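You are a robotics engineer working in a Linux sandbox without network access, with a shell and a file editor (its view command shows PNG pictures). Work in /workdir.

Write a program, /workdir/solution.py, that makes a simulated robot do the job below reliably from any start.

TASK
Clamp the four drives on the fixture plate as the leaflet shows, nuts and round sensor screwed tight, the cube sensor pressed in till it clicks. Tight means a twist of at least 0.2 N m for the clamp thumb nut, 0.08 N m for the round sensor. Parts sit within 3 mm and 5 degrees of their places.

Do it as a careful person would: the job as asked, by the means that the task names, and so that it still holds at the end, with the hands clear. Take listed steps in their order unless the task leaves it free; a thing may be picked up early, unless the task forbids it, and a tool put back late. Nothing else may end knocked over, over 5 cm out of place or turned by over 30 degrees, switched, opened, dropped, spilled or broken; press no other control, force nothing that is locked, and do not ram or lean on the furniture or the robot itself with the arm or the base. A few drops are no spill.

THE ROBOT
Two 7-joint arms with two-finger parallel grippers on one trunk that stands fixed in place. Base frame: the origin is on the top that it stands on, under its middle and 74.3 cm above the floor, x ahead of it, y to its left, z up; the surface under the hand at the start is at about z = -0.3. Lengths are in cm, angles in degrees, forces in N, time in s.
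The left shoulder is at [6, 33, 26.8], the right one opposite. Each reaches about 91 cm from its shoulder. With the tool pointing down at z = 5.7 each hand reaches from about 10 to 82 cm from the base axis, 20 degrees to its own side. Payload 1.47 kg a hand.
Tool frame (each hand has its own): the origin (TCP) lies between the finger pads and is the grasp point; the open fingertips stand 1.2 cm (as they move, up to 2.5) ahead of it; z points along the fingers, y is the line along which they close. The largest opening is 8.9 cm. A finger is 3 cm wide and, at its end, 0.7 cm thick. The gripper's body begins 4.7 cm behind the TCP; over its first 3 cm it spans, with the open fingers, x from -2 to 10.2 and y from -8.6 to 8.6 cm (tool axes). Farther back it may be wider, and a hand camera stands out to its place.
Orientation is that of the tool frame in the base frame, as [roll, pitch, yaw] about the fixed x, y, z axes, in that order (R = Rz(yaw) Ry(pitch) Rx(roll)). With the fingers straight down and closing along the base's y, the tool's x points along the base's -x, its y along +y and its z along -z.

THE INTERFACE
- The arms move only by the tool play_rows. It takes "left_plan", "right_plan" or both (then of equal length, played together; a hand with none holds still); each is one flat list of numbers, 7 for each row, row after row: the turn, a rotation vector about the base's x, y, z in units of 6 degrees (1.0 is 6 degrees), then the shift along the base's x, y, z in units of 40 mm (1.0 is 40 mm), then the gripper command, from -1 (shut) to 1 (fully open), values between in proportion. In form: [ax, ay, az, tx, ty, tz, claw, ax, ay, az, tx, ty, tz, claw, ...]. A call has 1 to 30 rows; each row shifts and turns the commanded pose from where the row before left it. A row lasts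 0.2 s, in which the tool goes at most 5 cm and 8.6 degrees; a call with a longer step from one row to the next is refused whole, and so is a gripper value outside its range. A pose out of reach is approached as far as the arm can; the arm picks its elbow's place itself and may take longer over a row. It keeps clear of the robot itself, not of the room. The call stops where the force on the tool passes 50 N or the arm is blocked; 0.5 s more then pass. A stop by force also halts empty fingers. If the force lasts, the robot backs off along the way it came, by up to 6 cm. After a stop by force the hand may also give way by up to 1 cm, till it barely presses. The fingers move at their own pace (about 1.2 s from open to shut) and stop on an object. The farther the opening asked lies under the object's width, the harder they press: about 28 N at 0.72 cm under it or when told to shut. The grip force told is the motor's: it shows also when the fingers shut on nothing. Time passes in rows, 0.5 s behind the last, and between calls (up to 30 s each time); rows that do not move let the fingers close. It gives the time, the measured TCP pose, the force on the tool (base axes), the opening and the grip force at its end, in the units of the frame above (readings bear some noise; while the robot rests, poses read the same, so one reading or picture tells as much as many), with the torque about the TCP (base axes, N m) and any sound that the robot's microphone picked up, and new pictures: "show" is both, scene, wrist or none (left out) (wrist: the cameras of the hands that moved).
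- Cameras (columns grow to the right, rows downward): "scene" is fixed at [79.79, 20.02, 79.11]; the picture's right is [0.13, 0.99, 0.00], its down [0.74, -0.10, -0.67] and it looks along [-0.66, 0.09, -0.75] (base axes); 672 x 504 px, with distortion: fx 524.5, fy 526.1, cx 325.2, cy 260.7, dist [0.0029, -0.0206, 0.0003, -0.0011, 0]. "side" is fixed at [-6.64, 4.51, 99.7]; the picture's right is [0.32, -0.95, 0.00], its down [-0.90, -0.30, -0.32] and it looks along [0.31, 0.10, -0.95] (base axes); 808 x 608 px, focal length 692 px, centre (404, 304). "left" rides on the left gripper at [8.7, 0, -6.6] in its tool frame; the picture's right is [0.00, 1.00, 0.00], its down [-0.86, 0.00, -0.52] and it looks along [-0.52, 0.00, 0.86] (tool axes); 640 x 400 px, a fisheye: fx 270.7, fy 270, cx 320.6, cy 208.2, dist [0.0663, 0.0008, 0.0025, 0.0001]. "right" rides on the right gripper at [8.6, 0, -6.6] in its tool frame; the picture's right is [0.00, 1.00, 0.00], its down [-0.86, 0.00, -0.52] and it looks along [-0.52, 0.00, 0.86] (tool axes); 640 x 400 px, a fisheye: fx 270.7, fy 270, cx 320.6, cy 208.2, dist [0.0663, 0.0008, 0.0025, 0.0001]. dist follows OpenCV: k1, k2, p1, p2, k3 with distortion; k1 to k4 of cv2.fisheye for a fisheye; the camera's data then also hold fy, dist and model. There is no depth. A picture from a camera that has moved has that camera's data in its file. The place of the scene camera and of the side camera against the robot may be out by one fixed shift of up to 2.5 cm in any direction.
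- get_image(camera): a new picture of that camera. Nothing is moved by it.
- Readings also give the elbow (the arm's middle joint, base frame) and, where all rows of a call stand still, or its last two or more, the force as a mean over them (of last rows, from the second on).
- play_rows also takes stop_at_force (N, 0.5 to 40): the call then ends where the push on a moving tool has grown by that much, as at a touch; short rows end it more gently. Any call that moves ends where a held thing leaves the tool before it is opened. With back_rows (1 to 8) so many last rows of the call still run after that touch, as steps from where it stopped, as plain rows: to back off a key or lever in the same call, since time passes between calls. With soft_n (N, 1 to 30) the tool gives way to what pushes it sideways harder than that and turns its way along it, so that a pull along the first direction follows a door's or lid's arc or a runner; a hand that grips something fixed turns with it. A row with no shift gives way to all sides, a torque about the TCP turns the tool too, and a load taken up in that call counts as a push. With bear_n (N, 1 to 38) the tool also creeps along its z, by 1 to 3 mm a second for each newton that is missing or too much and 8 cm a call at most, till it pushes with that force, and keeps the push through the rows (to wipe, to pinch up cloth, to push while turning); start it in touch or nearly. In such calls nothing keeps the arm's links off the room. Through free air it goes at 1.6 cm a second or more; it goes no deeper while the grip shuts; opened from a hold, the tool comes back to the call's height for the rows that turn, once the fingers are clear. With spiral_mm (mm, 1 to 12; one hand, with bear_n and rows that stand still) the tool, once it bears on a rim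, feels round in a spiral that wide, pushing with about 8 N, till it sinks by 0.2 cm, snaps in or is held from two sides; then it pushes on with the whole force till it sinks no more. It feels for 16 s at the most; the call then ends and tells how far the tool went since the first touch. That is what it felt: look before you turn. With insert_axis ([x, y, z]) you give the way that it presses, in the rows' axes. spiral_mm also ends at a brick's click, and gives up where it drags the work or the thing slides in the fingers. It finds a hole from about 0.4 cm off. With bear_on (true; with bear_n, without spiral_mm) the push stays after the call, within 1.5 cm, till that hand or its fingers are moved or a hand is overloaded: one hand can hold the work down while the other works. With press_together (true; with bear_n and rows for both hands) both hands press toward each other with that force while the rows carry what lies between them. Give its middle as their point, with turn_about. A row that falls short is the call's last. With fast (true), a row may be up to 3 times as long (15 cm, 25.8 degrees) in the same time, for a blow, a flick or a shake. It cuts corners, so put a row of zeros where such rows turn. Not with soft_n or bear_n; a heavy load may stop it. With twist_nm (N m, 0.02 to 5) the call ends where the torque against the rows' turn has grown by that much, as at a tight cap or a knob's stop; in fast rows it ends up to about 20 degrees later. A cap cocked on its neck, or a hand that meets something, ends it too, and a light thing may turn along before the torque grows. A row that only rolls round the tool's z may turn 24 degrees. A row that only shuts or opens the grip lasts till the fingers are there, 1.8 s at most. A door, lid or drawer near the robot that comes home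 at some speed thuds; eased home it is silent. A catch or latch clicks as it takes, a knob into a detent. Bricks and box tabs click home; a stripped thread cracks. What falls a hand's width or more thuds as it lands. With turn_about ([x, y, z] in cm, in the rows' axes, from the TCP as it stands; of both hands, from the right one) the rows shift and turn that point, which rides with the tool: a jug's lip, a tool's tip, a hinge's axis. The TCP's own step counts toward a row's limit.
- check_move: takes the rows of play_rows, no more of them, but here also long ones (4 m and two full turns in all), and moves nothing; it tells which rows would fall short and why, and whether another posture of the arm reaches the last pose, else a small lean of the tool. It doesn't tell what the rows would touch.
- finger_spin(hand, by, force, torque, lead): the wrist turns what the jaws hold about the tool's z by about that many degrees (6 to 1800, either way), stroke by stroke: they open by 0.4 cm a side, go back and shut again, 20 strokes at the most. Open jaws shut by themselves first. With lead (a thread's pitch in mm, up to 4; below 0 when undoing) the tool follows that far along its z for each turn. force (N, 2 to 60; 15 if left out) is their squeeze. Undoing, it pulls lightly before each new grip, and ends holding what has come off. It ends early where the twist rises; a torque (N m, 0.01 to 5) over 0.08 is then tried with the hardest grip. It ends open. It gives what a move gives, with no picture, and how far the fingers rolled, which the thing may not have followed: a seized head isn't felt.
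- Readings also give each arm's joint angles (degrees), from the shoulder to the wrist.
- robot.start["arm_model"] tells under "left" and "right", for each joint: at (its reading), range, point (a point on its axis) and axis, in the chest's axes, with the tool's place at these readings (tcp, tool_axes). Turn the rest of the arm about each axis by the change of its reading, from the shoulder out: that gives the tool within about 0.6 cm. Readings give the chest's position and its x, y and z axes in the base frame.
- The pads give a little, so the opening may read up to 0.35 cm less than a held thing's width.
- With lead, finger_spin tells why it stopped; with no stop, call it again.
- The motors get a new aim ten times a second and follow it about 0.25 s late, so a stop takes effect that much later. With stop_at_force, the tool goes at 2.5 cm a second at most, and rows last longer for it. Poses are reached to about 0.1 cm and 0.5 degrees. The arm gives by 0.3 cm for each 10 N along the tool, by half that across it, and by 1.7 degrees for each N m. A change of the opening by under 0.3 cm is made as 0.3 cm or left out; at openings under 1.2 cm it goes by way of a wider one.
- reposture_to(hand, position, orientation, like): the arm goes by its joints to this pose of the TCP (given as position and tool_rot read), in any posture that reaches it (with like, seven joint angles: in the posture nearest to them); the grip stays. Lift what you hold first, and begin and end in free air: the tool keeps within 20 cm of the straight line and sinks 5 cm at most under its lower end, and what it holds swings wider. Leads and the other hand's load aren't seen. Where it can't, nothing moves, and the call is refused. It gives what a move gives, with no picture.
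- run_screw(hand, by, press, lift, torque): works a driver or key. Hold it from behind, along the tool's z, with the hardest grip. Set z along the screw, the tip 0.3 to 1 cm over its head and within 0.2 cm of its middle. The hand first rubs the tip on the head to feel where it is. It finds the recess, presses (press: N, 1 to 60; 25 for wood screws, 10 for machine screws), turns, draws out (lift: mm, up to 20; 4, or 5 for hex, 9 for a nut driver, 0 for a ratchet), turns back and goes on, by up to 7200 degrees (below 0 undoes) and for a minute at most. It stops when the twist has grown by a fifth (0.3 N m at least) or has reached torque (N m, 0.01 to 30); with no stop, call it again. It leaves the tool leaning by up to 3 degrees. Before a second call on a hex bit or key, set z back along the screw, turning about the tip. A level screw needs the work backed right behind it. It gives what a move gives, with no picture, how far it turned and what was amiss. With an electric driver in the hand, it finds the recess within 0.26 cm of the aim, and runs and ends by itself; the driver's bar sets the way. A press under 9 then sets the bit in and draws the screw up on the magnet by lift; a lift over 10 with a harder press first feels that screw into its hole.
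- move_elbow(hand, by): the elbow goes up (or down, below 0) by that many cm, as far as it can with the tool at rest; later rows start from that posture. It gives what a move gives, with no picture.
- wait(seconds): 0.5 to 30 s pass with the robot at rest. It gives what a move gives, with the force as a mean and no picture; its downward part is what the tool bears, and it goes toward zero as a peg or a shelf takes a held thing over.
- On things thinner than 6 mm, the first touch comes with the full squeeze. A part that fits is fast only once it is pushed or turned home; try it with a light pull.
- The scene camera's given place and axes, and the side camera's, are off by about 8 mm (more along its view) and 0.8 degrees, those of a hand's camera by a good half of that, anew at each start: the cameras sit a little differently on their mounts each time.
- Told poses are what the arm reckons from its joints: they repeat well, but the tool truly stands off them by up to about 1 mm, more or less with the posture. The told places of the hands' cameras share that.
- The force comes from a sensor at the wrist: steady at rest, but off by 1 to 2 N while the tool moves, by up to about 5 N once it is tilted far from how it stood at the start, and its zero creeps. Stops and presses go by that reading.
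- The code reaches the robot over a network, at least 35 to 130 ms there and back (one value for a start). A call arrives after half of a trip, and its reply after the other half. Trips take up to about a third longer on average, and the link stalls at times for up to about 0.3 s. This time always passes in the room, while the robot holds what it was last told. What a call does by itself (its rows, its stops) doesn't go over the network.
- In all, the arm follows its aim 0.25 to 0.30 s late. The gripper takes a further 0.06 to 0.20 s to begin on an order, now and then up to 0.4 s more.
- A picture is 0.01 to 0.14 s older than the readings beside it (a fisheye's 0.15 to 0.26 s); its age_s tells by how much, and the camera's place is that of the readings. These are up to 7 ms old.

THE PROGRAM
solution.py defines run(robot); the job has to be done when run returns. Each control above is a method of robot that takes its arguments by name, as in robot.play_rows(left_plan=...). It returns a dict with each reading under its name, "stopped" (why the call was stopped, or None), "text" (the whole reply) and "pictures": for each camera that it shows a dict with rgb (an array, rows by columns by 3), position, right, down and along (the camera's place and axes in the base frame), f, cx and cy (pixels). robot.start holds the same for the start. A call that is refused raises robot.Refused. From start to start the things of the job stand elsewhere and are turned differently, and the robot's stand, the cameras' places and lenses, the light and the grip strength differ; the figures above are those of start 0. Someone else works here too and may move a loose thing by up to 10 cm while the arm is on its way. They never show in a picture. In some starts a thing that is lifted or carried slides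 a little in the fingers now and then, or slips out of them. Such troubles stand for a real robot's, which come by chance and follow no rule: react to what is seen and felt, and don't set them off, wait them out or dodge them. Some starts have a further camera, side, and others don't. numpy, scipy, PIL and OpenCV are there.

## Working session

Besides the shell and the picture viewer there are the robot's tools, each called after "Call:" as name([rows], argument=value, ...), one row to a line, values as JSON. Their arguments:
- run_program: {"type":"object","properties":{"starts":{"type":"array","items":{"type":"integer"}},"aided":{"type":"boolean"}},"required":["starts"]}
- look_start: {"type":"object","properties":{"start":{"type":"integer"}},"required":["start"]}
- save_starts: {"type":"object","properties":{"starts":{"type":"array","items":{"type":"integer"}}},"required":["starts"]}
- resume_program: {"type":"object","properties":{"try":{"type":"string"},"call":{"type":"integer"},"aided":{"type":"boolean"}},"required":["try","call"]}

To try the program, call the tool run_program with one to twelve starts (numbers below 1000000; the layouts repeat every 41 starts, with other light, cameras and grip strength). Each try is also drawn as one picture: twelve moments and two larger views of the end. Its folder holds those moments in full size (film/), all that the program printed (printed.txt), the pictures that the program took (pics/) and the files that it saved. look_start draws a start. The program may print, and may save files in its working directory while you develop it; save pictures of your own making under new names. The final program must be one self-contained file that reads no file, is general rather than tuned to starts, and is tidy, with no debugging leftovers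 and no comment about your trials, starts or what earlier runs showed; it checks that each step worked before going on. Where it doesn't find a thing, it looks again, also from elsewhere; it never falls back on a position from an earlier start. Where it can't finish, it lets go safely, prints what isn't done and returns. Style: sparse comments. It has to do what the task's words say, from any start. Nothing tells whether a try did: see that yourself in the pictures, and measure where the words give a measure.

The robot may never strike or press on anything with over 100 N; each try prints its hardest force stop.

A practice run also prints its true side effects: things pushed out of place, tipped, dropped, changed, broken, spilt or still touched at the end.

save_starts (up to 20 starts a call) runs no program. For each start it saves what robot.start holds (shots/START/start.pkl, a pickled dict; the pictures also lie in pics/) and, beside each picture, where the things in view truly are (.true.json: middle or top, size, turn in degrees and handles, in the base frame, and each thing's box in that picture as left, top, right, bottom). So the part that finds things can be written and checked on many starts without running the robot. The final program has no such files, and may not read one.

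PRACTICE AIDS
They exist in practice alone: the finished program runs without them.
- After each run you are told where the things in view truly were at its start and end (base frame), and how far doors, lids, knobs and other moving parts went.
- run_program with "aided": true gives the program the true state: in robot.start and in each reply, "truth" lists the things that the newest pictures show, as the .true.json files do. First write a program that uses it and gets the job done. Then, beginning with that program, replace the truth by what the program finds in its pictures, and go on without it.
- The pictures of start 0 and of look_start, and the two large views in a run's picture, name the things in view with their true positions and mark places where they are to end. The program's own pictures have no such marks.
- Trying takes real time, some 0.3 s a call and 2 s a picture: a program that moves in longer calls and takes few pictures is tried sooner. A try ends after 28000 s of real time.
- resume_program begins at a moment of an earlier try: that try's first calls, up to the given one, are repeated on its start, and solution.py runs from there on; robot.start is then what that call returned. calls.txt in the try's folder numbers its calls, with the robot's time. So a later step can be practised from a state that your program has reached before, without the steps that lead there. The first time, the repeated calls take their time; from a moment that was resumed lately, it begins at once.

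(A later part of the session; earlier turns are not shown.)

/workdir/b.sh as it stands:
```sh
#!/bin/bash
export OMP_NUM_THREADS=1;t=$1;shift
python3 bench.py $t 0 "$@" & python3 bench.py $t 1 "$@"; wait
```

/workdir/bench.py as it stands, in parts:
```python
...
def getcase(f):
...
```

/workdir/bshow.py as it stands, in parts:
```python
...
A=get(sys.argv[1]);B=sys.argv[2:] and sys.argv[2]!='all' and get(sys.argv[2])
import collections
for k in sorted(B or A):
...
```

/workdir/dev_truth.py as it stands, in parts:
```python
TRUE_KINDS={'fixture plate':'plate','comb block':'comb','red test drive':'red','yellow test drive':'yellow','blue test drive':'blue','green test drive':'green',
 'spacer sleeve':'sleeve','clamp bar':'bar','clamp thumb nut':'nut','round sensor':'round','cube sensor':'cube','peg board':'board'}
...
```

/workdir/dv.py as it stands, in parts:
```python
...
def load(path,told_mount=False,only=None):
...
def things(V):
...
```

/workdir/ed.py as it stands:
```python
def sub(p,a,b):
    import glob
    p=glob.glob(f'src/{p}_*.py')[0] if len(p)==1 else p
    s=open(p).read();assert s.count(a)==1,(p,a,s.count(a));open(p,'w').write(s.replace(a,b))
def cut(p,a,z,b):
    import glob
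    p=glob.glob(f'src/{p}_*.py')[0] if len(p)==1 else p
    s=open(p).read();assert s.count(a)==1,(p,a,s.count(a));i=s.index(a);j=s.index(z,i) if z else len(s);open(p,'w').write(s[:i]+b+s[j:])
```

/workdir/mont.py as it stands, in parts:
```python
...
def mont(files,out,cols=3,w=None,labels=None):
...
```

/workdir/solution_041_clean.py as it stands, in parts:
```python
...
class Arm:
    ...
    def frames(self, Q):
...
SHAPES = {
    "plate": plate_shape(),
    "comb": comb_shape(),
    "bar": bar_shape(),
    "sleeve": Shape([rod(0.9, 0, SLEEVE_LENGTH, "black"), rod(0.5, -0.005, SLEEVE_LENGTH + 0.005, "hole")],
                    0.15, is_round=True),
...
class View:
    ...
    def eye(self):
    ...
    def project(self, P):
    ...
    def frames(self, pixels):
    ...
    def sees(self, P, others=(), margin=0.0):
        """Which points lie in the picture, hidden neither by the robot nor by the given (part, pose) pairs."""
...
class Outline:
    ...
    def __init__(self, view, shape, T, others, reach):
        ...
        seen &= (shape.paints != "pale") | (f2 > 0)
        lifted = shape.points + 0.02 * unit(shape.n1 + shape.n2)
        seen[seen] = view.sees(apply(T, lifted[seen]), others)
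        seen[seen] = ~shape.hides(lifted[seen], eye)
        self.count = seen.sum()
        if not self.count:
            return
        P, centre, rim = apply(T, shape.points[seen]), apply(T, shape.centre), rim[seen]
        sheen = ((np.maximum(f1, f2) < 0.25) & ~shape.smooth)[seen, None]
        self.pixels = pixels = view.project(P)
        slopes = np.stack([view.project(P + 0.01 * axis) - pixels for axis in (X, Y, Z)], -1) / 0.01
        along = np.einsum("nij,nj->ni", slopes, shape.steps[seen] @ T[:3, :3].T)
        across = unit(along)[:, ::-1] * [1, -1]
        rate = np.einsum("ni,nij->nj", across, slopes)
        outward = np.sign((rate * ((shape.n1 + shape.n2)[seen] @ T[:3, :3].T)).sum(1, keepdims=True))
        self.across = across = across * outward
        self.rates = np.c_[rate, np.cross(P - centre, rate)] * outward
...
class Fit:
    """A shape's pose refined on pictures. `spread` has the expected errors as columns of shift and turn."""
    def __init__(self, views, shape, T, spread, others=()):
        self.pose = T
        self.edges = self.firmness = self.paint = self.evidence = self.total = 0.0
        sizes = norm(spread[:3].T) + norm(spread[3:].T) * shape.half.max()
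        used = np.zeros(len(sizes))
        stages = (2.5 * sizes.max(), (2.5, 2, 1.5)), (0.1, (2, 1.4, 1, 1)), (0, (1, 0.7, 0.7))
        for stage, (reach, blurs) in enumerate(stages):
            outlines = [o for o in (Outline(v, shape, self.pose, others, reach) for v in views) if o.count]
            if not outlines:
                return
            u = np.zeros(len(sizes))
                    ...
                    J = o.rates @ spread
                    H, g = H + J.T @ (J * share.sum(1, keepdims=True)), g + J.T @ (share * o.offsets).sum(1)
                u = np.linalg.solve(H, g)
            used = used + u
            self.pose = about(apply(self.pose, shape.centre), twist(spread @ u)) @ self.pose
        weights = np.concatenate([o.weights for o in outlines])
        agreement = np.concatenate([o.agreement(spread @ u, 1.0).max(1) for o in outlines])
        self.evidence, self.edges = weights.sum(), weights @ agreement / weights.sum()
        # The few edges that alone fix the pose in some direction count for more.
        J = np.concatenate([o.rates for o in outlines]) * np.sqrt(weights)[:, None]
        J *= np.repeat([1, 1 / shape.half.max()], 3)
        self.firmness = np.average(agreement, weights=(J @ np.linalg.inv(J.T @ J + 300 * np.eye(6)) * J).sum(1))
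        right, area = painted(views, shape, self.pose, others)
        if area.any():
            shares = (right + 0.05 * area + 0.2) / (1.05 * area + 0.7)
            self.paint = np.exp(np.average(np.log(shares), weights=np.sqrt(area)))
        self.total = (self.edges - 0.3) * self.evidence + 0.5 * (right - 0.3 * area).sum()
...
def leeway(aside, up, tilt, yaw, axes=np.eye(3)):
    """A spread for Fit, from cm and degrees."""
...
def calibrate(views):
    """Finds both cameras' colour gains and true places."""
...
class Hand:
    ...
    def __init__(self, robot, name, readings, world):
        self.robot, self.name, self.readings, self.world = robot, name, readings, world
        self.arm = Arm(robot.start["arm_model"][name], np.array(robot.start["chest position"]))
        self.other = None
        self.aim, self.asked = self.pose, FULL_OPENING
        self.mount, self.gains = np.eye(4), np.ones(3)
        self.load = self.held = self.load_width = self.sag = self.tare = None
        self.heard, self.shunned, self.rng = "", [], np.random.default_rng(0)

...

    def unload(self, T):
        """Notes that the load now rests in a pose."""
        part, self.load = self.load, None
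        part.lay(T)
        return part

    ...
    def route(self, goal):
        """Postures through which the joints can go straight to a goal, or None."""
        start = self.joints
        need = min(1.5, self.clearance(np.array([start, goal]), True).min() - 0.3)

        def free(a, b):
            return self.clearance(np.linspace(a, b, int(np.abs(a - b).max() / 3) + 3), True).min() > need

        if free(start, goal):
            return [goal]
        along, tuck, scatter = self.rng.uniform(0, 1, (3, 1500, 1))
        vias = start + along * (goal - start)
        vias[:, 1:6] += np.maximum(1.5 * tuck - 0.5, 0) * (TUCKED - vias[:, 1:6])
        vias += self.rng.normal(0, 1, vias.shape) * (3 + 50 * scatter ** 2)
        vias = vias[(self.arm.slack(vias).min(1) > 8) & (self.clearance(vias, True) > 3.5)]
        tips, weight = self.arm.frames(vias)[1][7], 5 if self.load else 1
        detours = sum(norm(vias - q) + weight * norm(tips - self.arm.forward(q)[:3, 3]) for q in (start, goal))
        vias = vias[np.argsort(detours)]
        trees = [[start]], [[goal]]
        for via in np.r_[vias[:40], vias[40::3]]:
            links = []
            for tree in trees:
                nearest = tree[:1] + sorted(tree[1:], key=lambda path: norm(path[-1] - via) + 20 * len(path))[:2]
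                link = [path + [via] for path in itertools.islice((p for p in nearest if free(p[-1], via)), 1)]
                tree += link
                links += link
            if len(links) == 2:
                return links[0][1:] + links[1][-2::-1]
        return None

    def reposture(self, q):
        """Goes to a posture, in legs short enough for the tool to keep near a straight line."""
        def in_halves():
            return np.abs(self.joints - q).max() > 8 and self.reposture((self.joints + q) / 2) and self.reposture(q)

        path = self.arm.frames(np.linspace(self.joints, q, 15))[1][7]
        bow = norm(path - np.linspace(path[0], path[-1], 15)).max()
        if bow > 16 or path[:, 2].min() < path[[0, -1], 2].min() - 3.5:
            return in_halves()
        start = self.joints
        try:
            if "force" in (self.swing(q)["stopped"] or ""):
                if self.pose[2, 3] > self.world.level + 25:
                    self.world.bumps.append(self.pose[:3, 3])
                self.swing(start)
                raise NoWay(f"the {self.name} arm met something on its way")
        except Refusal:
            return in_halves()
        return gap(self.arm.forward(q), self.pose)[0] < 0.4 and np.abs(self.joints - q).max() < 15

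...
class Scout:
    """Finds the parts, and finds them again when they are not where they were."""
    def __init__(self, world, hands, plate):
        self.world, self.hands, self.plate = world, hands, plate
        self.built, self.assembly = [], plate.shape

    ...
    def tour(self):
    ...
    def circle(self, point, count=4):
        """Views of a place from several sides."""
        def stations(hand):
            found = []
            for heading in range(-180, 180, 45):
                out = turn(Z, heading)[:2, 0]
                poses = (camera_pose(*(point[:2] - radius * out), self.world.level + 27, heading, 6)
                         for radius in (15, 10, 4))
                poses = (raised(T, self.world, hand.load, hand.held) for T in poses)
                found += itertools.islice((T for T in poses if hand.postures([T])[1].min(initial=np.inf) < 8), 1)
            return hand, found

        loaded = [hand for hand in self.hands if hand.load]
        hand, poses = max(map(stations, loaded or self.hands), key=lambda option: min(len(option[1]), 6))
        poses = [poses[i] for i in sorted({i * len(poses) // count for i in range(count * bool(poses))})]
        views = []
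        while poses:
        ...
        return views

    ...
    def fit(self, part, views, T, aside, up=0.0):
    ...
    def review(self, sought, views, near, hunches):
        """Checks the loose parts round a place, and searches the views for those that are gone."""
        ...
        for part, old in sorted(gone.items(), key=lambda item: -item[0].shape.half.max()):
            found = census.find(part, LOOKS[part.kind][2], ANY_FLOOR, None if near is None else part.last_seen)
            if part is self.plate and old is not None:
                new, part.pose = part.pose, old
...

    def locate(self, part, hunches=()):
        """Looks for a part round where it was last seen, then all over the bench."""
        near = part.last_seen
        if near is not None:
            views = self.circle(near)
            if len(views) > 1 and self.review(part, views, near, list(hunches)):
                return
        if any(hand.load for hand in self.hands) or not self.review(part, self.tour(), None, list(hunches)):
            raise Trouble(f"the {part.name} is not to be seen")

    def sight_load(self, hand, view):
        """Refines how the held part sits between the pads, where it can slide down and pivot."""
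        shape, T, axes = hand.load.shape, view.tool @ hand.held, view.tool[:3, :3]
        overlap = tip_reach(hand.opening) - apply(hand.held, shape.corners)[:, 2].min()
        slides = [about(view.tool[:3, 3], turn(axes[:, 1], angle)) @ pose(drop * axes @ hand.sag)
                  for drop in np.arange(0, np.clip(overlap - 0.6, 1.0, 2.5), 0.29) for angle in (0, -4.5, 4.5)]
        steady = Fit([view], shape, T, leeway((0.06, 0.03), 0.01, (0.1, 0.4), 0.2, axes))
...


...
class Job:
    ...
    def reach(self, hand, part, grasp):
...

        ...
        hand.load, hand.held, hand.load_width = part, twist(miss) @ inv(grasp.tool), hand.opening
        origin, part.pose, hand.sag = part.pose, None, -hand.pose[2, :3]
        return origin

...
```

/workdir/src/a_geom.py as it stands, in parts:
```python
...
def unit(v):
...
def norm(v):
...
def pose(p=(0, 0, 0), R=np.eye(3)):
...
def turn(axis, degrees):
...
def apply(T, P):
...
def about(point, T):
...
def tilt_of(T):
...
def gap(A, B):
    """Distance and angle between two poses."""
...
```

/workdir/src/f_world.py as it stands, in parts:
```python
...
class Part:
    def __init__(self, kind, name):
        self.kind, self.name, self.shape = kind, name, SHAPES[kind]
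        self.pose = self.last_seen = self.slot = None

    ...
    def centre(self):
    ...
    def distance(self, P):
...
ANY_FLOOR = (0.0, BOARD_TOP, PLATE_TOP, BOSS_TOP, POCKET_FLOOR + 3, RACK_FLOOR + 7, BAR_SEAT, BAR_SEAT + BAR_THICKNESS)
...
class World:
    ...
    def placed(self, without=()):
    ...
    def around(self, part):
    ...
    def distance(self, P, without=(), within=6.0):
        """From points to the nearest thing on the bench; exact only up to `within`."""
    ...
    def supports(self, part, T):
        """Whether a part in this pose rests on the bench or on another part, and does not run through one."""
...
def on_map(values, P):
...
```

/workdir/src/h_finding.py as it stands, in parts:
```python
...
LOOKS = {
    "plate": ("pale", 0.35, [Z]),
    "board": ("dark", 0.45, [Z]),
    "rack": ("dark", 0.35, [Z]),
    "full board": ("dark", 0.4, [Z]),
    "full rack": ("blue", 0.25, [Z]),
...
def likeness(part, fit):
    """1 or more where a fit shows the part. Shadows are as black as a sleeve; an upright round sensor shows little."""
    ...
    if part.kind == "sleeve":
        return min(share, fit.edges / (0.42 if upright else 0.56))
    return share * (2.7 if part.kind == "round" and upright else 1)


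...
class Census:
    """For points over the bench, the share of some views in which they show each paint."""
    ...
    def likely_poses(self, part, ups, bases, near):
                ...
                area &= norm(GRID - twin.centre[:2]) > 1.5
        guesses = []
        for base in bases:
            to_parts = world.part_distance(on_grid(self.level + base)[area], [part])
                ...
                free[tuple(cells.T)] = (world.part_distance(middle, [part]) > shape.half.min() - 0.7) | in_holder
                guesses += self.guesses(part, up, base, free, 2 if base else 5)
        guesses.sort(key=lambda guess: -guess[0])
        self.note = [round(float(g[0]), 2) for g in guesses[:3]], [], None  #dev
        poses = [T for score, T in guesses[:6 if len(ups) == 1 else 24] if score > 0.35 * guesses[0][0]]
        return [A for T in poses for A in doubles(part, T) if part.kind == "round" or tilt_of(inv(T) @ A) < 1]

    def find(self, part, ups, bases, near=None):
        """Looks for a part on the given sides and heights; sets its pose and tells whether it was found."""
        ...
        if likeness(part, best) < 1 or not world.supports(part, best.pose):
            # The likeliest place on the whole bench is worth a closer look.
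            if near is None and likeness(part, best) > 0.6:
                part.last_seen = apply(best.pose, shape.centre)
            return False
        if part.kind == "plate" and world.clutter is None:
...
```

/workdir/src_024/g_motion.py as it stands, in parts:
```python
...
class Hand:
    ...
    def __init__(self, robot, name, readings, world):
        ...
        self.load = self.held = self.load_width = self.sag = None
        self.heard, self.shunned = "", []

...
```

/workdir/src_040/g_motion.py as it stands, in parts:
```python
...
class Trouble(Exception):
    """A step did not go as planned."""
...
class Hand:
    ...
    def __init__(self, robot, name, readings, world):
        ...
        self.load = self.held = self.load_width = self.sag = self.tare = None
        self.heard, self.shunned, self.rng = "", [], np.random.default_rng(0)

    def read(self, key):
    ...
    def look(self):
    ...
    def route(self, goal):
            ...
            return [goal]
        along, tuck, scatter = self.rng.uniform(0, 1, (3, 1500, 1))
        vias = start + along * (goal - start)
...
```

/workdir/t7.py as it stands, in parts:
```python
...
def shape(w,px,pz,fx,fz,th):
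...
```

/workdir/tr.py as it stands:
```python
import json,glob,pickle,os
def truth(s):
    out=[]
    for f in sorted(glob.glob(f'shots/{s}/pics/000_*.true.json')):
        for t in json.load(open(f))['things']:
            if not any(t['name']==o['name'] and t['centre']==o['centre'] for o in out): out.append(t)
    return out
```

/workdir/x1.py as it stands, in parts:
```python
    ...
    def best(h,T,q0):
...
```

```bash
cd /workdir && cat > /tmp/e.py <<'E'
from ed import *
sub('d','''        sheen = ((np.maximum''','''        self.end = np.fix((shape.points[seen] - shape.centre)[:, 2] / (shape.half[2] - 0.05))
        sheen = ((np.maximum''')
sub('d','''        self.edges = self.firmness = self.paint''','''        self.edges = self.ends = self.firmness = self.paint''')
sub('d','''        # The few edges that alone fix''','''        at_ends = weights * (np.concatenate([o.end for o in outlines]) == [[-1], [1]])
        self.ends = np.min((at_ends @ agreement + 1.5) / (at_ends.sum(1) + 3))
        # The few edges that alone fix''')
sub('h','''        guesses = []
        for base in bases:''','''        # Much else is as dark as a sleeve.
        guesses, breadth = [], 4 if part.kind == "sleeve" else 1
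        for base in bases:''')
sub('h','''free, 2 if base else 5)''','''free, breadth * (2 if base else 5))''')
sub('h','''guesses[:6 if len(ups) == 1 else 24]''','''guesses[:breadth * (6 if len(ups) == 1 else 24)]''')
E
PYTHONPATH=. python3 /tmp/e.py; cat > t98.py <<'E'
from bench import *
for f in sorted(glob.glob('cases/sleeve*'))[int(sys.argv[1])::2]:
    W,p,V,near,t=getcase(f);C=Census(V,W);r=C.find(p,LOOKS[p.kind][2],ANY_FLOOR,near)
    ts=[x['centre'] for x in (things(V) if hasattr(V[0],'d') else []) if 'sleeve' in x['name']]+[t['centre']]
    err=lambda g:min(norm(apply(g.pose,p.shape.centre)-c) for c in ts)
    s=f[13:-4].ljust(12)
    for true in (1,0):
      for upr in (1,0):
        G=[g for g in C.fits if (err(g)<.4 if true else err(g)>1) and (abs(g.pose[2,2])>.94)==upr and g.evidence>70]
        g=max(G,key=lambda g:g.edges+g.ends,default=None)
        s+='| '+('e%.2f x%.2f p%.2f'%(g.edges,g.ends,g.paint) if g else '-')
    print(s.replace('0.','.'),flush=True)
E
(OMP_NUM_THREADS=1 python3 t98.py 0 >/tmp/o0 & OMP_NUM_THREADS=1 python3 t98.py 1 >/tmp/o1; wait); echo "true up|true lying|false up|false lying"; sort /tmp/o0 /tmp/o1
```

```text
true up|true lying|false up|false lying
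022-6-119   | e.56 x.62 p.69| e.30 x.28 p.63| e.32 x.41 p.55| e.51 x.27 p.83
022-6-129   | e.62 x.50 p.62| e.21 x.22 p.55| e.34 x.18 p.59| e.55 x.27 p.56
022-7-70    | e.71 x.50 p.87| e.30 x.25 p.81| e.25 x.36 p.25| e.48 x.39 p.39
024-15-63   | e.69 x.69 p.76| e.27 x.23 p.76| e.32 x.33 p.51| e.34 x.25 p.75
024-6-80    | e.58 x.50 p.65| e.27 x.24 p.58| e.38 x.25 p.62| e.60 x.29 p.62
025-23-54   | e.56 x.50 p.55| e.15 x.14 p.50| e.35 x.50 p.20| e.52 x.34 p.45
029-22-59   | e.58 x.57 p.68| e.21 x.17 p.59| e.30 x.30 p.37| e.55 x.17 p.92
029-28-59   | e.62 x.67 p.67| e.26 x.24 p.71| e.35 x.37 p.44| e.33 x.42 p.86
031-34-145  | e.61 x.63 p.75| e.29 x.26 p.75| e.36 x.36 p.64| e.30 x.39 p.87
031-36-75   | e.67 x.76 p.66| e.26 x.27 p.67| e.32 x.31 p.31| e.61 x.26 p.88
031-37-101  | e.68 x.50 p.88| e.60 x.57 p.79| e.27 x.32 p.69| e.55 x.22 p.57
031-37-75   | -| e.62 x.59 p.86| e.41 x.45 p.90| e.67 x.32 p.90
031-38-134  | e.65 x.50 p.84| e.19 x.18 p.76| e.31 x.35 p.75| e.29 x.33 p.83
031-38-146  | -| e.77 x.72 p.79| e.29 x.37 p.66| e.54 x.24 p.56
031-38-160  | e.57 x.52 p.57| e.15 x.12 p.43| e.31 x.29 p.61| e.43 x.24 p.39
031-39-91   | e.65 x.62 p.87| e.28 x.28 p.80| e.27 x.41 p.28| e.61 x.14 p.85
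031-40-110  | e.51 x.56 p.48| -| e.33 x.36 p.72| e.55 x.36 p.95
031-40-122  | -| e.67 x.63 p.77| e.42 x.49 p.85| e.55 x.57 p.86
031-40-96   | -| e.81 x.73 p.85| e.45 x.50 p.76| e.43 x.28 p.63
031-43-114  | e.72 x.72 p.85| e.29 x.19 p.76| e.26 x.30 p.34| e.55 x.13 p.96
031-44-184  | -| e.74 x.65 p.81| e.48 x.50 p.73| e.61 x.34 p.90
031-44-210  | -| e.73 x.69 p.73| e.27 x.35 p.20| e.52 x.23 p.94
031-45-156  | e.58 x.53 p.66| -| e.34 x.31 p.63| e.36 x.33 p.69
035-91-66   | e.66 x.66 p.76| e.31 x.25 p.80| e.30 x.35 p.51| e.43 x.52 p.71
035-93-63   | e.55 x.60 p.68| e.22 x.21 p.63| e.34 x.34 p.27| e.55 x.16 p.86
040-111-61  | e.60 x.63 p.85| e.29 x.30 p.83| e.34 x.37 p.54| e.50 x.32 p.88
040-111-73  | -| e.71 x.58 p.81| e.35 x.50 p.90| e.64 x.33 p.87
040-114-92  | e.67 x.65 p.86| e.26 x.20 p.80| e.23 x.33 p.49| e.51 x.17 p.88
040-117-75  | e.60 x.52 p.78| e.27 x.13 p.51| e.37 x.43 p.94| e.75 x.35 p.91
041-125-351 | -| e.85 x.67 p.84| e.29 x.38 p.51| e.59 x.18 p.92
041-125-363 | -| e.82 x.69 p.83| e.38 x.37 p.36| e.37 x.35 p.38
041-125-441 | -| -| e.39 x.41 p.73| e.63 x.26 p.91
041-125-549 | -| -| e.40 x.45 p.90| e.50 x.41 p.72
041-125-604 | -| -| e.41 x.41 p.86| e.38 x.41 p.89
041-125-659 | -| -| e.39 x.42 p.81| e.64 x.31 p.93
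041-125-714 | -| -| e.40 x.41 p.79| e.60 x.29 p.91
```

```bash
cd /workdir && cat > /tmp/e.py <<'E'
from ed import *
sub('h','''        return min(share, fit.edges / (0.42 if upright else 0.56))''','''        return min(share, fit.edges / (0.49 if upright else 0.56), fit.ends / (0.3 if upright else 0.45))''')
sub('h','''            # The likeliest place on the whole bench is worth a closer look.
            if near is None and likeness(part, best) > 0.6:
                part.last_seen = apply(best.pose, shape.centre)
''','''            part.glimpsed = apply(best.pose, shape.centre) if likeness(part, best) > 0.6 else None
''')
sub('f','''self.pose = self.last_seen = self.slot = None''','''self.pose = self.last_seen = self.glimpsed = self.slot = None''')
cut('m','''    def locate(self''','''    def sight_load''','''    def locate(self, part, hunches=()):
        """Looks for a part where it was last seen, then all over the bench, then closer at the likeliest place."""
        def seen_round(place):
            views = [] if place is None else self.circle(place)
            return len(views) > 1 and self.review(part, views, place, list(hunches))

        def seen_elsewhere():
            return self.review(part, self.tour(), None, list(hunches)) or seen_round(part.glimpsed)

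        if not seen_round(part.last_seen) and (any(hand.load for hand in self.hands) or not seen_elsewhere()):
            self.misses += 1
            raise Trouble(f"the {part.name} is not to be seen")
        self.misses = 0

''')
sub('m','''self.built, self.assembly = [], plate.shape''','''self.built, self.assembly, self.misses = [], plate.shape, 0''')
sub('m','''        """Views of a place from several sides."""''','''        """Views of a place from several sides, and from others after each search in vain."""''')
sub('m','''for heading in range(-180, 180, 45):''','''for heading in np.arange(-180, 180, 45) + 35 * self.misses:''')
sub('m','''            found = census.find(part, LOOKS[part.kind][2], ANY_FLOOR, None if near is None else part.last_seen)
''','''            place = near if near is None or part is sought else part.last_seen
            found = census.find(part, LOOKS[part.kind][2], ANY_FLOOR, place)
''')
sub('g','''self.heard, self.shunned, self.rng = "", [], np.random.default_rng(0)''','''self.heard, self.shunned = "", []''')
s=open('src/g_motion.py').read().replace('self.rng.','RANDOM.');open('src/g_motion.py','w').write(s)
E
PYTHONPATH=. python3 /tmp/e.py; grep -n "rng" src/*.py | cut -c1-140; ./b.sh s2 ""; python3 bshow.py base s2
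```

```text
src/a_geom.py:18:RANDOM = np.random.default_rng(0)
src/c_shapes.py:54:        shares = np.random.default_rng(0).dirichlet([1, 1, 1], len(index))
src/d_vision.py:201:                tries = np.random.default_rng(0).normal(0, 1, (1200, len(u))) * np.linspace(0, 1.6, 1200)[:, None]
src/h_finding.py:79:        shape, paint, rng = part.shape, LOOKS[part.kind][0], np.random.default_rng(0)
src/h_finding.py:84:        inside = [(P[i], colours[i]) for i in rng.permutation(telling)[:70]]
src/h_finding.py:91:        ring = rng.permutation(ring) * [1, 1, 0] + top * Z
Still running in the background as job /tmp/bash_jobs.1000/d23149d46665 (pid 17403).
```

```bash
cd /workdir && awk '{printf "%s ", ($4=="reposture_to"?"R":$4=="play_rows"?"p":$4=="get_image"?"I":$4=="wait"?"":$4=="check_move"?"c"$1:$4=="finger_spin"?"S":$4)}' runs/041_start129/calls.txt | tr -d ' ' | fold -w 200; grep -h "cannot leave" runs/0[34]*/printed.txt | wc -l; grep -l "cannot leave" runs/0[34]*/printed.txt
```

```text
RRIRIRIRRIRIRRIRRRRIRIRIRIRIRIRRRIRIRIRIpRRRRc62IpIpRpIRIRIRIpRc84IpIppppRRRRRc99IpIppppIppRRRRpIRIRIRIRIRRIRRRRRRpIRRRIRIRIRIRIpRc164IpIppppRRRRRc179IpIppppppppppppppppppppSpSpSpSpSpSpSpSpSpSpSpSpSpS
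ppIppRRc240IpIppppRc251IpIppppIpRIpRc269IpIppppRc280IpIppppppppppIpRIpRc304IpIppppRc315IpIppppIpRIpRc333IpIppppRc344IpIppppIpRIpRc362IpIppppRc373IpIppppIpRIpRc391IpIppppRc402IpIppppIpRIpRc420IpIppppRc
431IpIpppppIppRc447IpIppppRc458IpIppppIppRc473IpIppppRc484IpIppppppIppRRc502IpIppppRRRRc516IpIppppSSSppIpRRc536IpIppppRc547IpIppppSSSppIpRRc567IpIppppRc578IpIppppIppRc593IpIppppRRc605IpIppppIppRc620Ip
IppppRc631IpIppppppppppIR1
runs/041_start129/printed.txt
```

```bash
cd /workdir && python3 - <<'E'
import glob,json
run='041_start129'
calls=[(int(l.split()[0]),l.split()[1]) for l in open(f'runs/{run}/calls.txt') if 'get_image' in l]
fs=sorted((f for f in glob.glob(f'runs/{run}/pics/*.png') if '/000_' not in f),key=lambda f:int(f.split('/')[-1].split('_')[0]))
for c,f in list(zip(calls,fs))[20:30]:
    j=json.load(open(f[:-3]+'json'));print(c,f.split('/')[-1],j['position'],j['along'],j['right'])
E
sed -n 105,120p runs/041_start129/calls.txt | tr '\n' ';'; ls /tmp/b_s2*
```

```text
(78, '130.2') 094_right.png [28.81, 36.75, 26.55] [0.3012, -0.301, -0.9048] [0.7095, 0.7047, 0.0017]
(81, '136.4') 098_right.png [35.87, 14.75, 26.57] [-0.0004, 0.4261, -0.9047] [-1.0, 0.0007, 0.0007]
(86, '156.7') 104_right.png [28.92, 27.11, 18.13] [0.8098, 0.3159, -0.4945] [-0.3618, 0.9322, 0.0029]
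(89, '162.2') 108_right.png [28.71, 27.1, 8.67] [0.8097, 0.3159, -0.4946] [-0.3619, 0.9322, 0.0029]
(101, '189.3') 123_right.png [12.14, 11.61, 26.87] [0.454, -0.2638, -0.8511] [-0.5026, -0.8646, -0.0001]
(104, '196.6') 126_right.png [12.09, 11.73, 13.68] [0.4562, -0.2706, -0.8477] [-0.503, -0.8642, 0.0051]
(110, '204.0') 133_right.png [12.11, 11.72, 16.87] [0.4566, -0.2712, -0.8473] [-0.5033, -0.8641, 0.0054]
(119, '232.8') 144_right.png [26.02, -12.05, 35.94] [0.3203, 0.0582, -0.9456] [-0.1736, 0.9849, 0.0019]
(122, '235.7') 148_right.png [25.98, -4.04, 36.01] [0.1003, -0.2732, -0.9568] [0.9403, 0.3406, 0.0013]
(125, '238.4') 151_right.png [38.0, -40.03, 36.0] [-0.3392, -0.281, -0.8978] [0.6438, -0.7652, -0.0037]
105 197.7 s play_rows;106 199.3 s play_rows;107 200.5 s play_rows;108 202.9 s play_rows;109 203.9 s wait;110 204.0 s get_image;111 206.7 s play_rows;112 210.1 s play_rows;113 222.9 s reposture_to;114 224.7 s reposture_to;115 227.0 s reposture_to;116 230.1 s reposture_to;117 231.6 s play_rows;118 232.7 s wait;119 232.8 s get_image;120 234.6 s reposture_to;/tmp/b_s2_0.pkl
```

```bash
cd /workdir && tail -3 /tmp/bash_jobs.1000/d23149d46665/stderr; sed -i 's/^import collections/import collections\nif B: A={**B,**A}/' bshow.py; python3 bshow.py base s2 | cut -c1-170;  python3 bshow.py s2 all | grep 041
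```

```text
    if cls(A[k])!=cls(B[k]): print(k,f(A[k]),'=>',f(B[k]))
           ~^^^
KeyError: 'sleeve_041-125-351'
bar_037-80-3 near 1.08 0.56 0.85 194 1.30 168 11 0.30 8.44 11 => ok 0.06 0.82 0.97 238 2.19 11 11 0.35 14 11
round_023-15-10 miss 15 0.35 0.30 110 0.92 14 93 0.99 5.78 0.75 => FALSE 15 0.36 0.33 109 1.07 13 93 1.16 10 0.75
sleeve_031-40-110 miss 18 0.53 0.94 100 0.96 90 0.00 0.89 4.08 0.16 => ok 0.03 0.51 0.50 118 1.04 0.16 0.00 0.74 12 0.16
sleeve_035-91-66 miss 15 0.55 0.87 123 0.99 90 0.00 0.99 4.25 0.04 => ok 0.11 0.64 0.75 126 1.30 0.18 0.00 0.72 13 0.04
sleeve_040-111-61 miss 17 0.50 0.87 114 0.89 90 0.00 0.89 4.19 0.04 => ok 0.10 0.59 0.85 126 1.21 0.05 0.00 0.71 12 0.04
yellow_024-14-67 near 0.85 0.52 0.95 251 1.97 4.84 0.00 0.97 14 0.08 => ok 0.01 0.78 0.66 261 2.05 0.14 0.00 0.97 19 0.08
yellow_024-19-55 near 0.72 0.60 0.92 224 2.22 0.31 0.00 0.66 14 0.10 => ok 0.09 0.80 0.72 248 2.29 0.21 0.00 0.66 19 0.10
yellow_031-39-44 near 0.85 0.61 0.95 227 2.31 0.27 0.00 1.18 15 0.20 => ok 0.09 0.79 0.80 250 2.51 0.25 0.00 1.18 19 0.20
{'ok': 234, 'miss': 13, 'none': 7, 'FALSE': 4, 'near': 15} cpu 9.9
{'ok': 241, 'miss': 9, 'none': 7, 'FALSE': 5, 'near': 11} cpu 14.8
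sleeve_041-125-351 ok 0.02 0.84 0.85 163 1.50 82 82 0.78 17 4.90
sleeve_041-125-363 ok 0.03 0.82 0.84 152 1.47 82 82 0.78 16 14
sleeve_041-125-441 none 34 0.44 0.90 121 0.90 15 82 0.91 16 32
sleeve_041-125-549 none 37 0.46 0.78 125 0.82 61 82 0.83 16 24
sleeve_041-125-604 none 34 0.40 0.86 121 0.81 2.18 82 0.83 17 32
sleeve_041-125-659 none 31 0.39 0.80 126 0.80 3.01 82 0.80 17 31
sleeve_041-125-714 none 31 0.44 0.75 129 0.89 16 82 0.89 17 33
```

```bash
cd /workdir && cat > t99.py <<'E'
from bench import *
ims=[]
for n in sys.argv[1:]:
    W,p,V,near,t=getcase(f'cases/{n}.pkl');c=np.array(t['centre']) if t else near
    print(n,t and (t['centre'],t['tilt']),W.level,[(v.hand.name[0],v.eye.round().tolist()) for v in V][:2])
    for v in sorted(V,key=lambda v:-v.sees(c[None])[0].astype(float)/norm(v.eye-c))[:2]:
        u=v.project(c);k=200/2/45
        ims.append(cv2.warpAffine(v.rgb[...,::-1].copy(),np.array([[k,0,100-k*u[0]],[0,k,100-k*u[1]]]),(200,200),flags=cv2.INTER_CUBIC))
mont(ims,'v/b.png',6)
E
OMP_NUM_THREADS=1 python3 t99.py round_023-14-16 round_023-15-10 round_023-16-13 round_023-19-10 round_022-6-39 comb_023-19-35
```

```text
round_023-14-16 ([33.1, 4.8, 0.8], 93) 0.07317883536369181 [('l', [49.0, 6.0, 27.0]), ('l', [34.0, -9.0, 27.0])]
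round_023-15-10 ([37.1, 1.6, 0.4], 93) -0.40345993143432785 [('l', [36.0, -14.0, 27.0]), ('l', [51.0, 1.0, 27.0])]
round_023-16-13 ([16.9, -6.6, 0.0], 93) -0.9184272496083232 [('l', [17.0, -22.0, 26.0]), ('l', [32.0, -7.0, 26.0])]
round_023-19-10 ([43.0, 18.5, 0.0], 95) -0.8182489362730645 [('l', [43.0, 4.0, 26.0]), ('l', [58.0, 19.0, 26.0])]
round_022-6-39 ([18.3, 51.4, 4.1], 0) -0.09506464280823688 [('l', [16.0, 66.0, 27.0]), ('l', [31.0, 51.0, 27.0])]
comb_023-19-35 ([43.7, 6.7, 0.6], 0) -0.8182489362730645 [('l', [28.0, 7.0, 26.0]), ('l', [43.0, -8.0, 26.0])]
```

View /workdir/v/b.png

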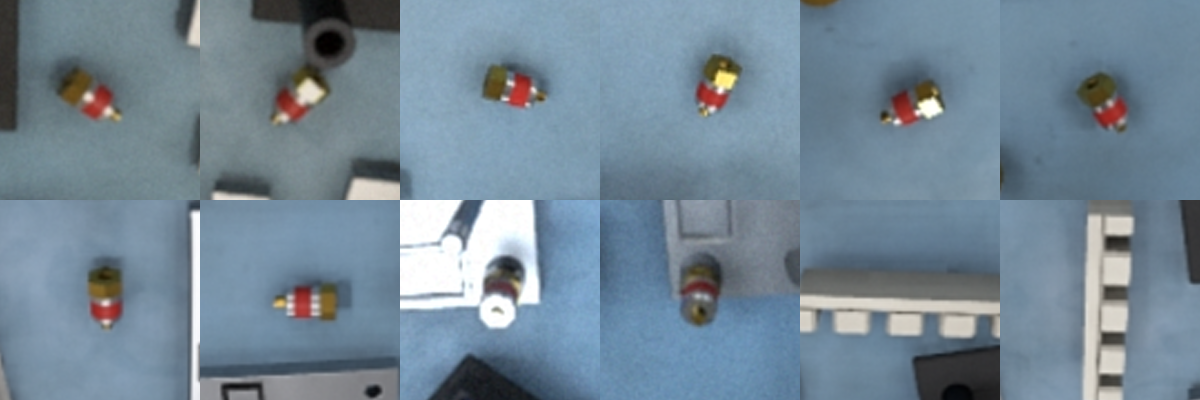

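```bash
cd /workdir && cat > t100.py <<'E'
from bench import *
for n in sys.argv[1:]:
    W,p,V,near,t=getcase(f'cases/{n}.pkl');c=np.array(t['centre']);C=Census(V,W)
    P=C.likely_poses(p,LOOKS[p.kind][2],ANY_FLOOR,near)
    print(n,'bare',on_map(W.bare,c[None]),'near parts',[(q.name,q.centre.round(1)) for q in W.placed() if q.distance(c)<1.5],'guess ranks',[i for i,T in enumerate(P) if norm(apply(T,p.shape.centre)-c)<1][:6],len(P))
    size=p.shape.half.max()
    for T in [T for T in P if norm(apply(T,p.shape.centre)-c)<1][:4]:
        f=Fit(V,p.shape,T,leeway(0.3, 0.3, 8 / size, min(10, 20 / size)),W.around(p));print('   tilt%.0f e%.2f p%.2f n%.0f L%.2f'%(tilt_of(f.pose),f.edges,f.paint,f.evidence,likeness(p,f)),apply(f.pose,p.shape.centre)-c,W.supports(p,f.pose))
E
OMP_NUM_THREADS=1 python3 t100.py round_023-14-16 round_023-15-10 round_023-16-13 comb_023-19-35; grep -m3 -A3 "^LOCATE " runs/023_start15/log.txt | cut -c1-140 | head -5; grep -E "^(LOCATED|TROUBLE|  find)" runs/023_start15/log.txt | cut -c1-150 | sed -n 12,18p
```

```text
round_023-14-16 bare [13.845] near parts [] guess ranks [0, 1, 2, 3, 4, 5] 44
   tilt85 e0.40 p0.81 n131 L1.08 [-0.149 -0.186  0.189] True
   tilt74 e0.34 p0.59 n131 L0.67 [-0.391 -0.031 -0.231] False
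   tilt3 e0.32 p0.42 n127 L1.21 [-0.105  0.039  0.613] True
   tilt171 e0.26 p0.33 n119 L0.76 [-0.192 -0.068  0.945] True
round_023-15-10 bare [14.1] near parts [] guess ranks [4, 5] 12
   tilt9 e0.23 p0.28 n128 L0.58 [-0.091  0.472  0.332] False
   tilt174 e0.16 p0.16 n119 L0.23 [-0.133  0.32   0.412] True
round_023-16-13 bare [12.662] near parts [] guess ranks [0, 1, 2, 3, 4, 5] 12
   tilt91 e0.44 p0.68 n100 L1.00 [-0.116 -0.356  0.392] False
   tilt82 e0.34 p0.39 n94 L0.44 [-0.015  0.008 -0.318] False
   tilt96 e0.30 p0.47 n100 L0.47 [ 0.409 -0.158 -0.132] True
   tilt84 e0.29 p0.32 n101 L0.31 [ 0.32  -0.281  0.083] True
comb_023-19-35 bare [7.159] near parts [] guess ranks [0, 1, 2, 3, 4, 5] 48
   tilt0 e0.36 p0.75 n514 L0.77 [0.009 0.049 0.142] True
   tilt1 e0.25 p0.71 n486 L0.50 [0.242 0.144 0.427] True
   tilt178 e0.31 p0.76 n293 L0.67 [-0.012  0.095  0.093] True
   tilt178 e0.33 p0.74 n320 L0.69 [-0.005  0.229  0.088] True
LOCATE round sensor
   #31 73.8 l repost  p[36.35,-5.7,19.26] r[-179.8,-5.8,-89.9] F[-0.4,-0.1,0.4] T[0.02,-0.05,0.0] w3.08/0.1 q[47,3,4,121,4,52,-42] d6 
   #32 75.7 l play_r1  p[36.35,-5.68,19.25] r[-179.8,-5.9,-89.9] F[-0.3,0.1,0.3] T[-0.02,-0.04,-0.01] w8.88/0.1  
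   #35 79.3 l repost  p[43.52,1.55,19.24] r[179.8,-6.0,0.0] F[-0.1,-0.1,0.3] T[0.01,-0.01,0.0] w8.88/0.0 q[71,3,-30,121,-3,52,43] d14 
  find first comb True ([0.71, 0.71, 0.54], [0.4, 0.56, 0.57, 0.35]) s0.57 2s
  find second comb True ([0.71, 0.54, 0.54], [0.4, 0.56, 0.04]) s0.56 2s
  find red drive False ([0.42, 0.41, 0.31], [0.09, 0.15, 0.09, 0.15, 0.03, 0.04, 0.03, 0.04, 0.03, 0.02, 0.03]) s0.15 1s
  find red drive False ([0.43, 0.42, 0.42], [0.04, 0.05, 0.09, 0.15, 0.09, 0.15, 0.01, 0.0, 0.01, 0.0, 0.01, 0.0, 0.01, 0.0, 0.03, 0.04, 0.03, 0.01, 0
  find yellow drive False ([0.39, 0.35, 0.32], [0.09, 0.14, 0.09, 0.14, 0.03, 0.03, 0.03, 0.03, 0.03, 0.04]) s0.14 1s
  find yellow drive False ([0.42, 0.41, 0.41], [0.05, 0.04, 0.06, 0.04, 0.02, 0.01, 0.01, 0.03, 0.09, 0.14, 0.03, 0.01, 0.03, 0.01, 0.03, 0.01, 0.02, 
  find blue drive True ([0.47, 0.47, 0.34], [0.15, 0.44, 0.2, 0.59, 0.07, 0.06, 0.05, 0.04, 0.05, 0.03, 0.06, 0.17]) s0.59 1s
```

```bash
cd /workdir && cat > t101.py <<'E'
from bench import *
for n in sys.argv[1:]:
    W,p,V,near,t=getcase(f'cases/{n}.pkl');run,s,_=n.split('_')[1].split('-')
    _,H,S=load(f'runs/{run}_start{s}',False,lambda i,d,D:d['tag'] is None and i<12);S=[v for v in S if v];calibrate(S)
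    h=V[0].hand;new=H[h.name];print(n,len(S),[v.hand.name[0] for v in S].count('l'),'mount diff',np.round(gap(h.mount,new.mount),2),'gains',h.gains,new.gains)
E
OMP_NUM_THREADS=1 python3 t101.py round_023-14-16 round_023-15-10 round_023-16-13 comb_023-19-35
```

```text
round_023-14-16 5 0 mount diff [0. 0.] gains [1. 1. 1.] [1. 1. 1.]
round_023-15-10 5 0 mount diff [0. 0.] gains [1. 1. 1.] [1. 1. 1.]
round_023-16-13 5 0 mount diff [0. 0.] gains [1. 1. 1.] [1. 1. 1.]
comb_023-19-35 5 0 mount diff [0. 0.] gains [1. 1. 1.] [1. 1. 1.]
```

```bash
cd /workdir && rm cases/round_023-1[4569]-* cases/comb_023-19-35.pkl; cat t83.py | head -40; cat > t102.py <<'E'
from dv import *
W,H,V=load('runs/040_start115',True,lambda i,d,D:i in(48,49))
v=V[48];shape=SHAPES['blue'];T=v.tool@v.d['held'];axes=v.tool[:3,:3];t=[x for x in v.d['truth'] if 'blue' in x['name']][0]
for ang in (-45,0,22,45,67,90):
    sag=turn(Y,ang)[:3,2]
    F=[Fit([v],shape,about(v.tool[:3,3],turn(axes[:,1],a))@pose(d*axes@sag)@T,leeway((0.06,0.03),0.08,(0.1,0.7),0.2,axes)) for d in np.arange(0,1.5,.29) for a in (0,-4.5,4.5)]
    b=max(F,key=lambda f:f.firmness+f.score-gap(T,f.pose)[1]/50)
    print(ang,'e%.2f f%.2f s%.2f'%(b.edges,b.firmness,b.score),apply(b.pose,shape.centre)-t['centre'],'%.1f'%tilt_of(b.pose),t['tilt'])
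E
OMP_NUM_THREADS=1 python3 t102.py; grep -h "SLID" runs/0[34]*/log.txt | wc -l; grep -h " load v" runs/0[34]*/log.txt | wc -l
```

```text
from dv import *
import collections
# sight_load on all logged first views of a carry.  usage: t83.py 0|1 kinds
kinds=sys.argv[2].replace('drive',','.join(DRIVES)).split(',');E=collections.defaultdict(list)
for path in sorted(glob.glob('runs/02[3459]_*')+glob.glob('runs/03[0-9]_*'))[int(sys.argv[1])::2]:
    if not os.path.exists(path+'/views.pkl'): continue
    W,H,V=load(path,True,lambda i,d,D:d['load'] and d['truth'] and D[i-1]['load']!=d['load'] and d['parts'][d['load']][0] in kinds)
    for i,v in enumerate(V):
        if not v: continue
        d=v.d;h=v.hand;h.load,h.held=v.load[0],d['held'];k=h.load.kind
        D=pickle.load(open(path+'/views.pkl','rb'));h.sag=-D[i-1]['tool'][2,:3]
        ts=[t for t in d['truth'] if TRUE_KINDS.get(t['name'])==k]
        if not ts: continue
        S=Scout.__new__(Scout);c0=apply(v.tool@h.held,h.load.shape.centre);S.sight_load(h,v);T=v.tool@h.held;c=apply(T,h.load.shape.centre)
        t=min(ts,key=lambda t:norm(c-t['centre']));e=norm(c-t['centre']);a=abs(tilt_of(T)-t['tilt']) if tilt_of(T)<20 else 0
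        E[k if k not in DRIVES else 'drive'].append((e,a))
        if e>.25 or a>2.5: print(path[5:],i,k,'err %.2f was %.2f tilt %.1f/%s'%(e,norm(c0-t['centre']),tilt_of(T),t['tilt']),'e%.2f/%.2f'%(S.note[0].edges,S.note[1].edges),flush=True)
for k,x in E.items(): print(k,len(x),np.median(x,0),np.percentile(x,90,0))
-45 e0.57 f0.45 s0.45 [-0.051  0.673  0.437] 0.2 7
0 e0.75 f0.65 s0.59 [-0.033  0.429 -0.264] 5.2 7
22 e0.75 f0.71 s0.59 [-0.017  0.229 -0.084] 6.3 7
45 e0.75 f0.69 s0.62 [-0.018  0.211 -0.042] 6.3 7
67 e0.70 f0.58 s0.59 [-0.022  0.185  0.146] 5.7 7
90 e0.69 f0.53 s0.57 [-0.042  0.164  0.26 ] 5.5 7
157
2043
```

```bash
cd /workdir && grep -n "sag" src/*.py | cut -c1-160; cat > /tmp/e.py <<'E'
from ed import *
sub('g','''self.load = self.held = self.load_width = self.sag = self.tare = None
        self.heard, self.shunned = "", []''','''self.load = self.held = self.load_width = self.tare = None
        self.heard, self.shunned, self.sags = "", [], []''')
sub('g','''    def unload(self, T):''','''    def note_sags(self, orientations):
        """Notes the ways in which its weight may have drawn the load along the pads."""
        for sag in unit(np.array(orientations)[:, 2, :3] * [-1, 0, -1]):
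            if all(sag @ known < 0.9 for known in self.sags):
                self.sags.append(sag)

    def unload(self, T):''')
sub('g','''        path = self.arm.frames(np.linspace(self.joints, q, 15))[1][7]
''','''        orientations, path = (links[7] for links in self.arm.frames(np.linspace(self.joints, q, 15)))
''')
sub('g','''        start = self.joints
        try:''','''        start = self.joints
        self.note_sags(orientations)
        try:''')
sub('n','''        origin, part.pose, hand.sag = part.pose, None, -hand.pose[2, :3]
''','''        origin, part.pose, hand.sags = part.pose, None, []
        hand.note_sags([hand.pose])
''')
sub('m','''pose(drop * axes @ hand.sag)
''','''pose(drop * axes @ sag) for sag in hand.sags
''')
E
PYTHONPATH=. python3 /tmp/e.py; cat > t103.py <<'E'
from dv import *
import collections,re
# sight_load with the sags of the logged carry, where that was tilted
E=[]
for path in sorted(glob.glob('runs/03[458]_*')+glob.glob('runs/040_*'))[int(sys.argv[1])::2]:
    if not os.path.exists(path+'/views.pkl'): continue
    D=pickle.load(open(path+'/views.pkl','rb'))
    Q=[(int(m[1]),np.array(eval(m[2]),float)) for m in (re.match(r'\s+#(\d+) \S+ . repost.* q(\S+)',l) for l in open(path+'/log.txt')) if m]
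    W,H,V=load(path,True,lambda i,d,D:d['load'] and d['truth'] and D[i-1]['load']!=d['load'] and sum(D[i-1]['n']<n<d['n'] for n,q in Q)>1)
    for i,v in enumerate(V):
        if not v: continue
        d=v.d;h=v.hand;h.load=v.load[0];k=h.load.kind;h.sags=[];h.note_sags([D[i-1]['tool']])
        qs=[D[i-1]['q'][h.name]]+[q for n,q in Q if D[i-1]['n']<n<d['n']]
        for a,b in zip(qs,qs[1:]): h.note_sags(h.arm.frames(np.linspace(a,b,15))[0][7])
        ts=[t for t in d['truth'] if TRUE_KINDS.get(t['name'])==k]
        if not ts or len(h.sags)<2: continue
        r=[];n=len(h.sags)
        for sags in (h.sags,h.sags[:1]):
            h.sags,h.held=sags,d['held'];S=Scout.__new__(Scout);S.sight_load(h,v);c=apply(v.tool@h.held,h.load.shape.centre)
            r.append(min(norm(c-t['centre']) for t in ts))
        E.append(r)
        if abs(r[0]-r[1])>.08: print(path[5:],i,k,n,'old %.2f new %.2f'%(r[1],r[0]),flush=True)
print(len(E),np.mean(E,0))
E
(OMP_NUM_THREADS=1 python3 t103.py 0 & OMP_NUM_THREADS=1 python3 t103.py 1; wait)
```

```text
src/g_motion.py:32:        self.load = self.held = self.load_width = self.sag = self.tare = None
src/m_looking.py:239:        slides = [about(view.tool[:3, 3], turn(axes[:, 1], angle)) @ pose(drop * axes @ hand.sag)
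src/n_job.py:85:        origin, part.pose, hand.sag = part.pose, None, -hand.pose[2, :3]
040_start115 42 yellow 4 old 0.21 new 0.89
040_start115 48 blue 4 old 0.50 new 0.23
68 [0.147 0.146]
80 [0.159 0.154]
```

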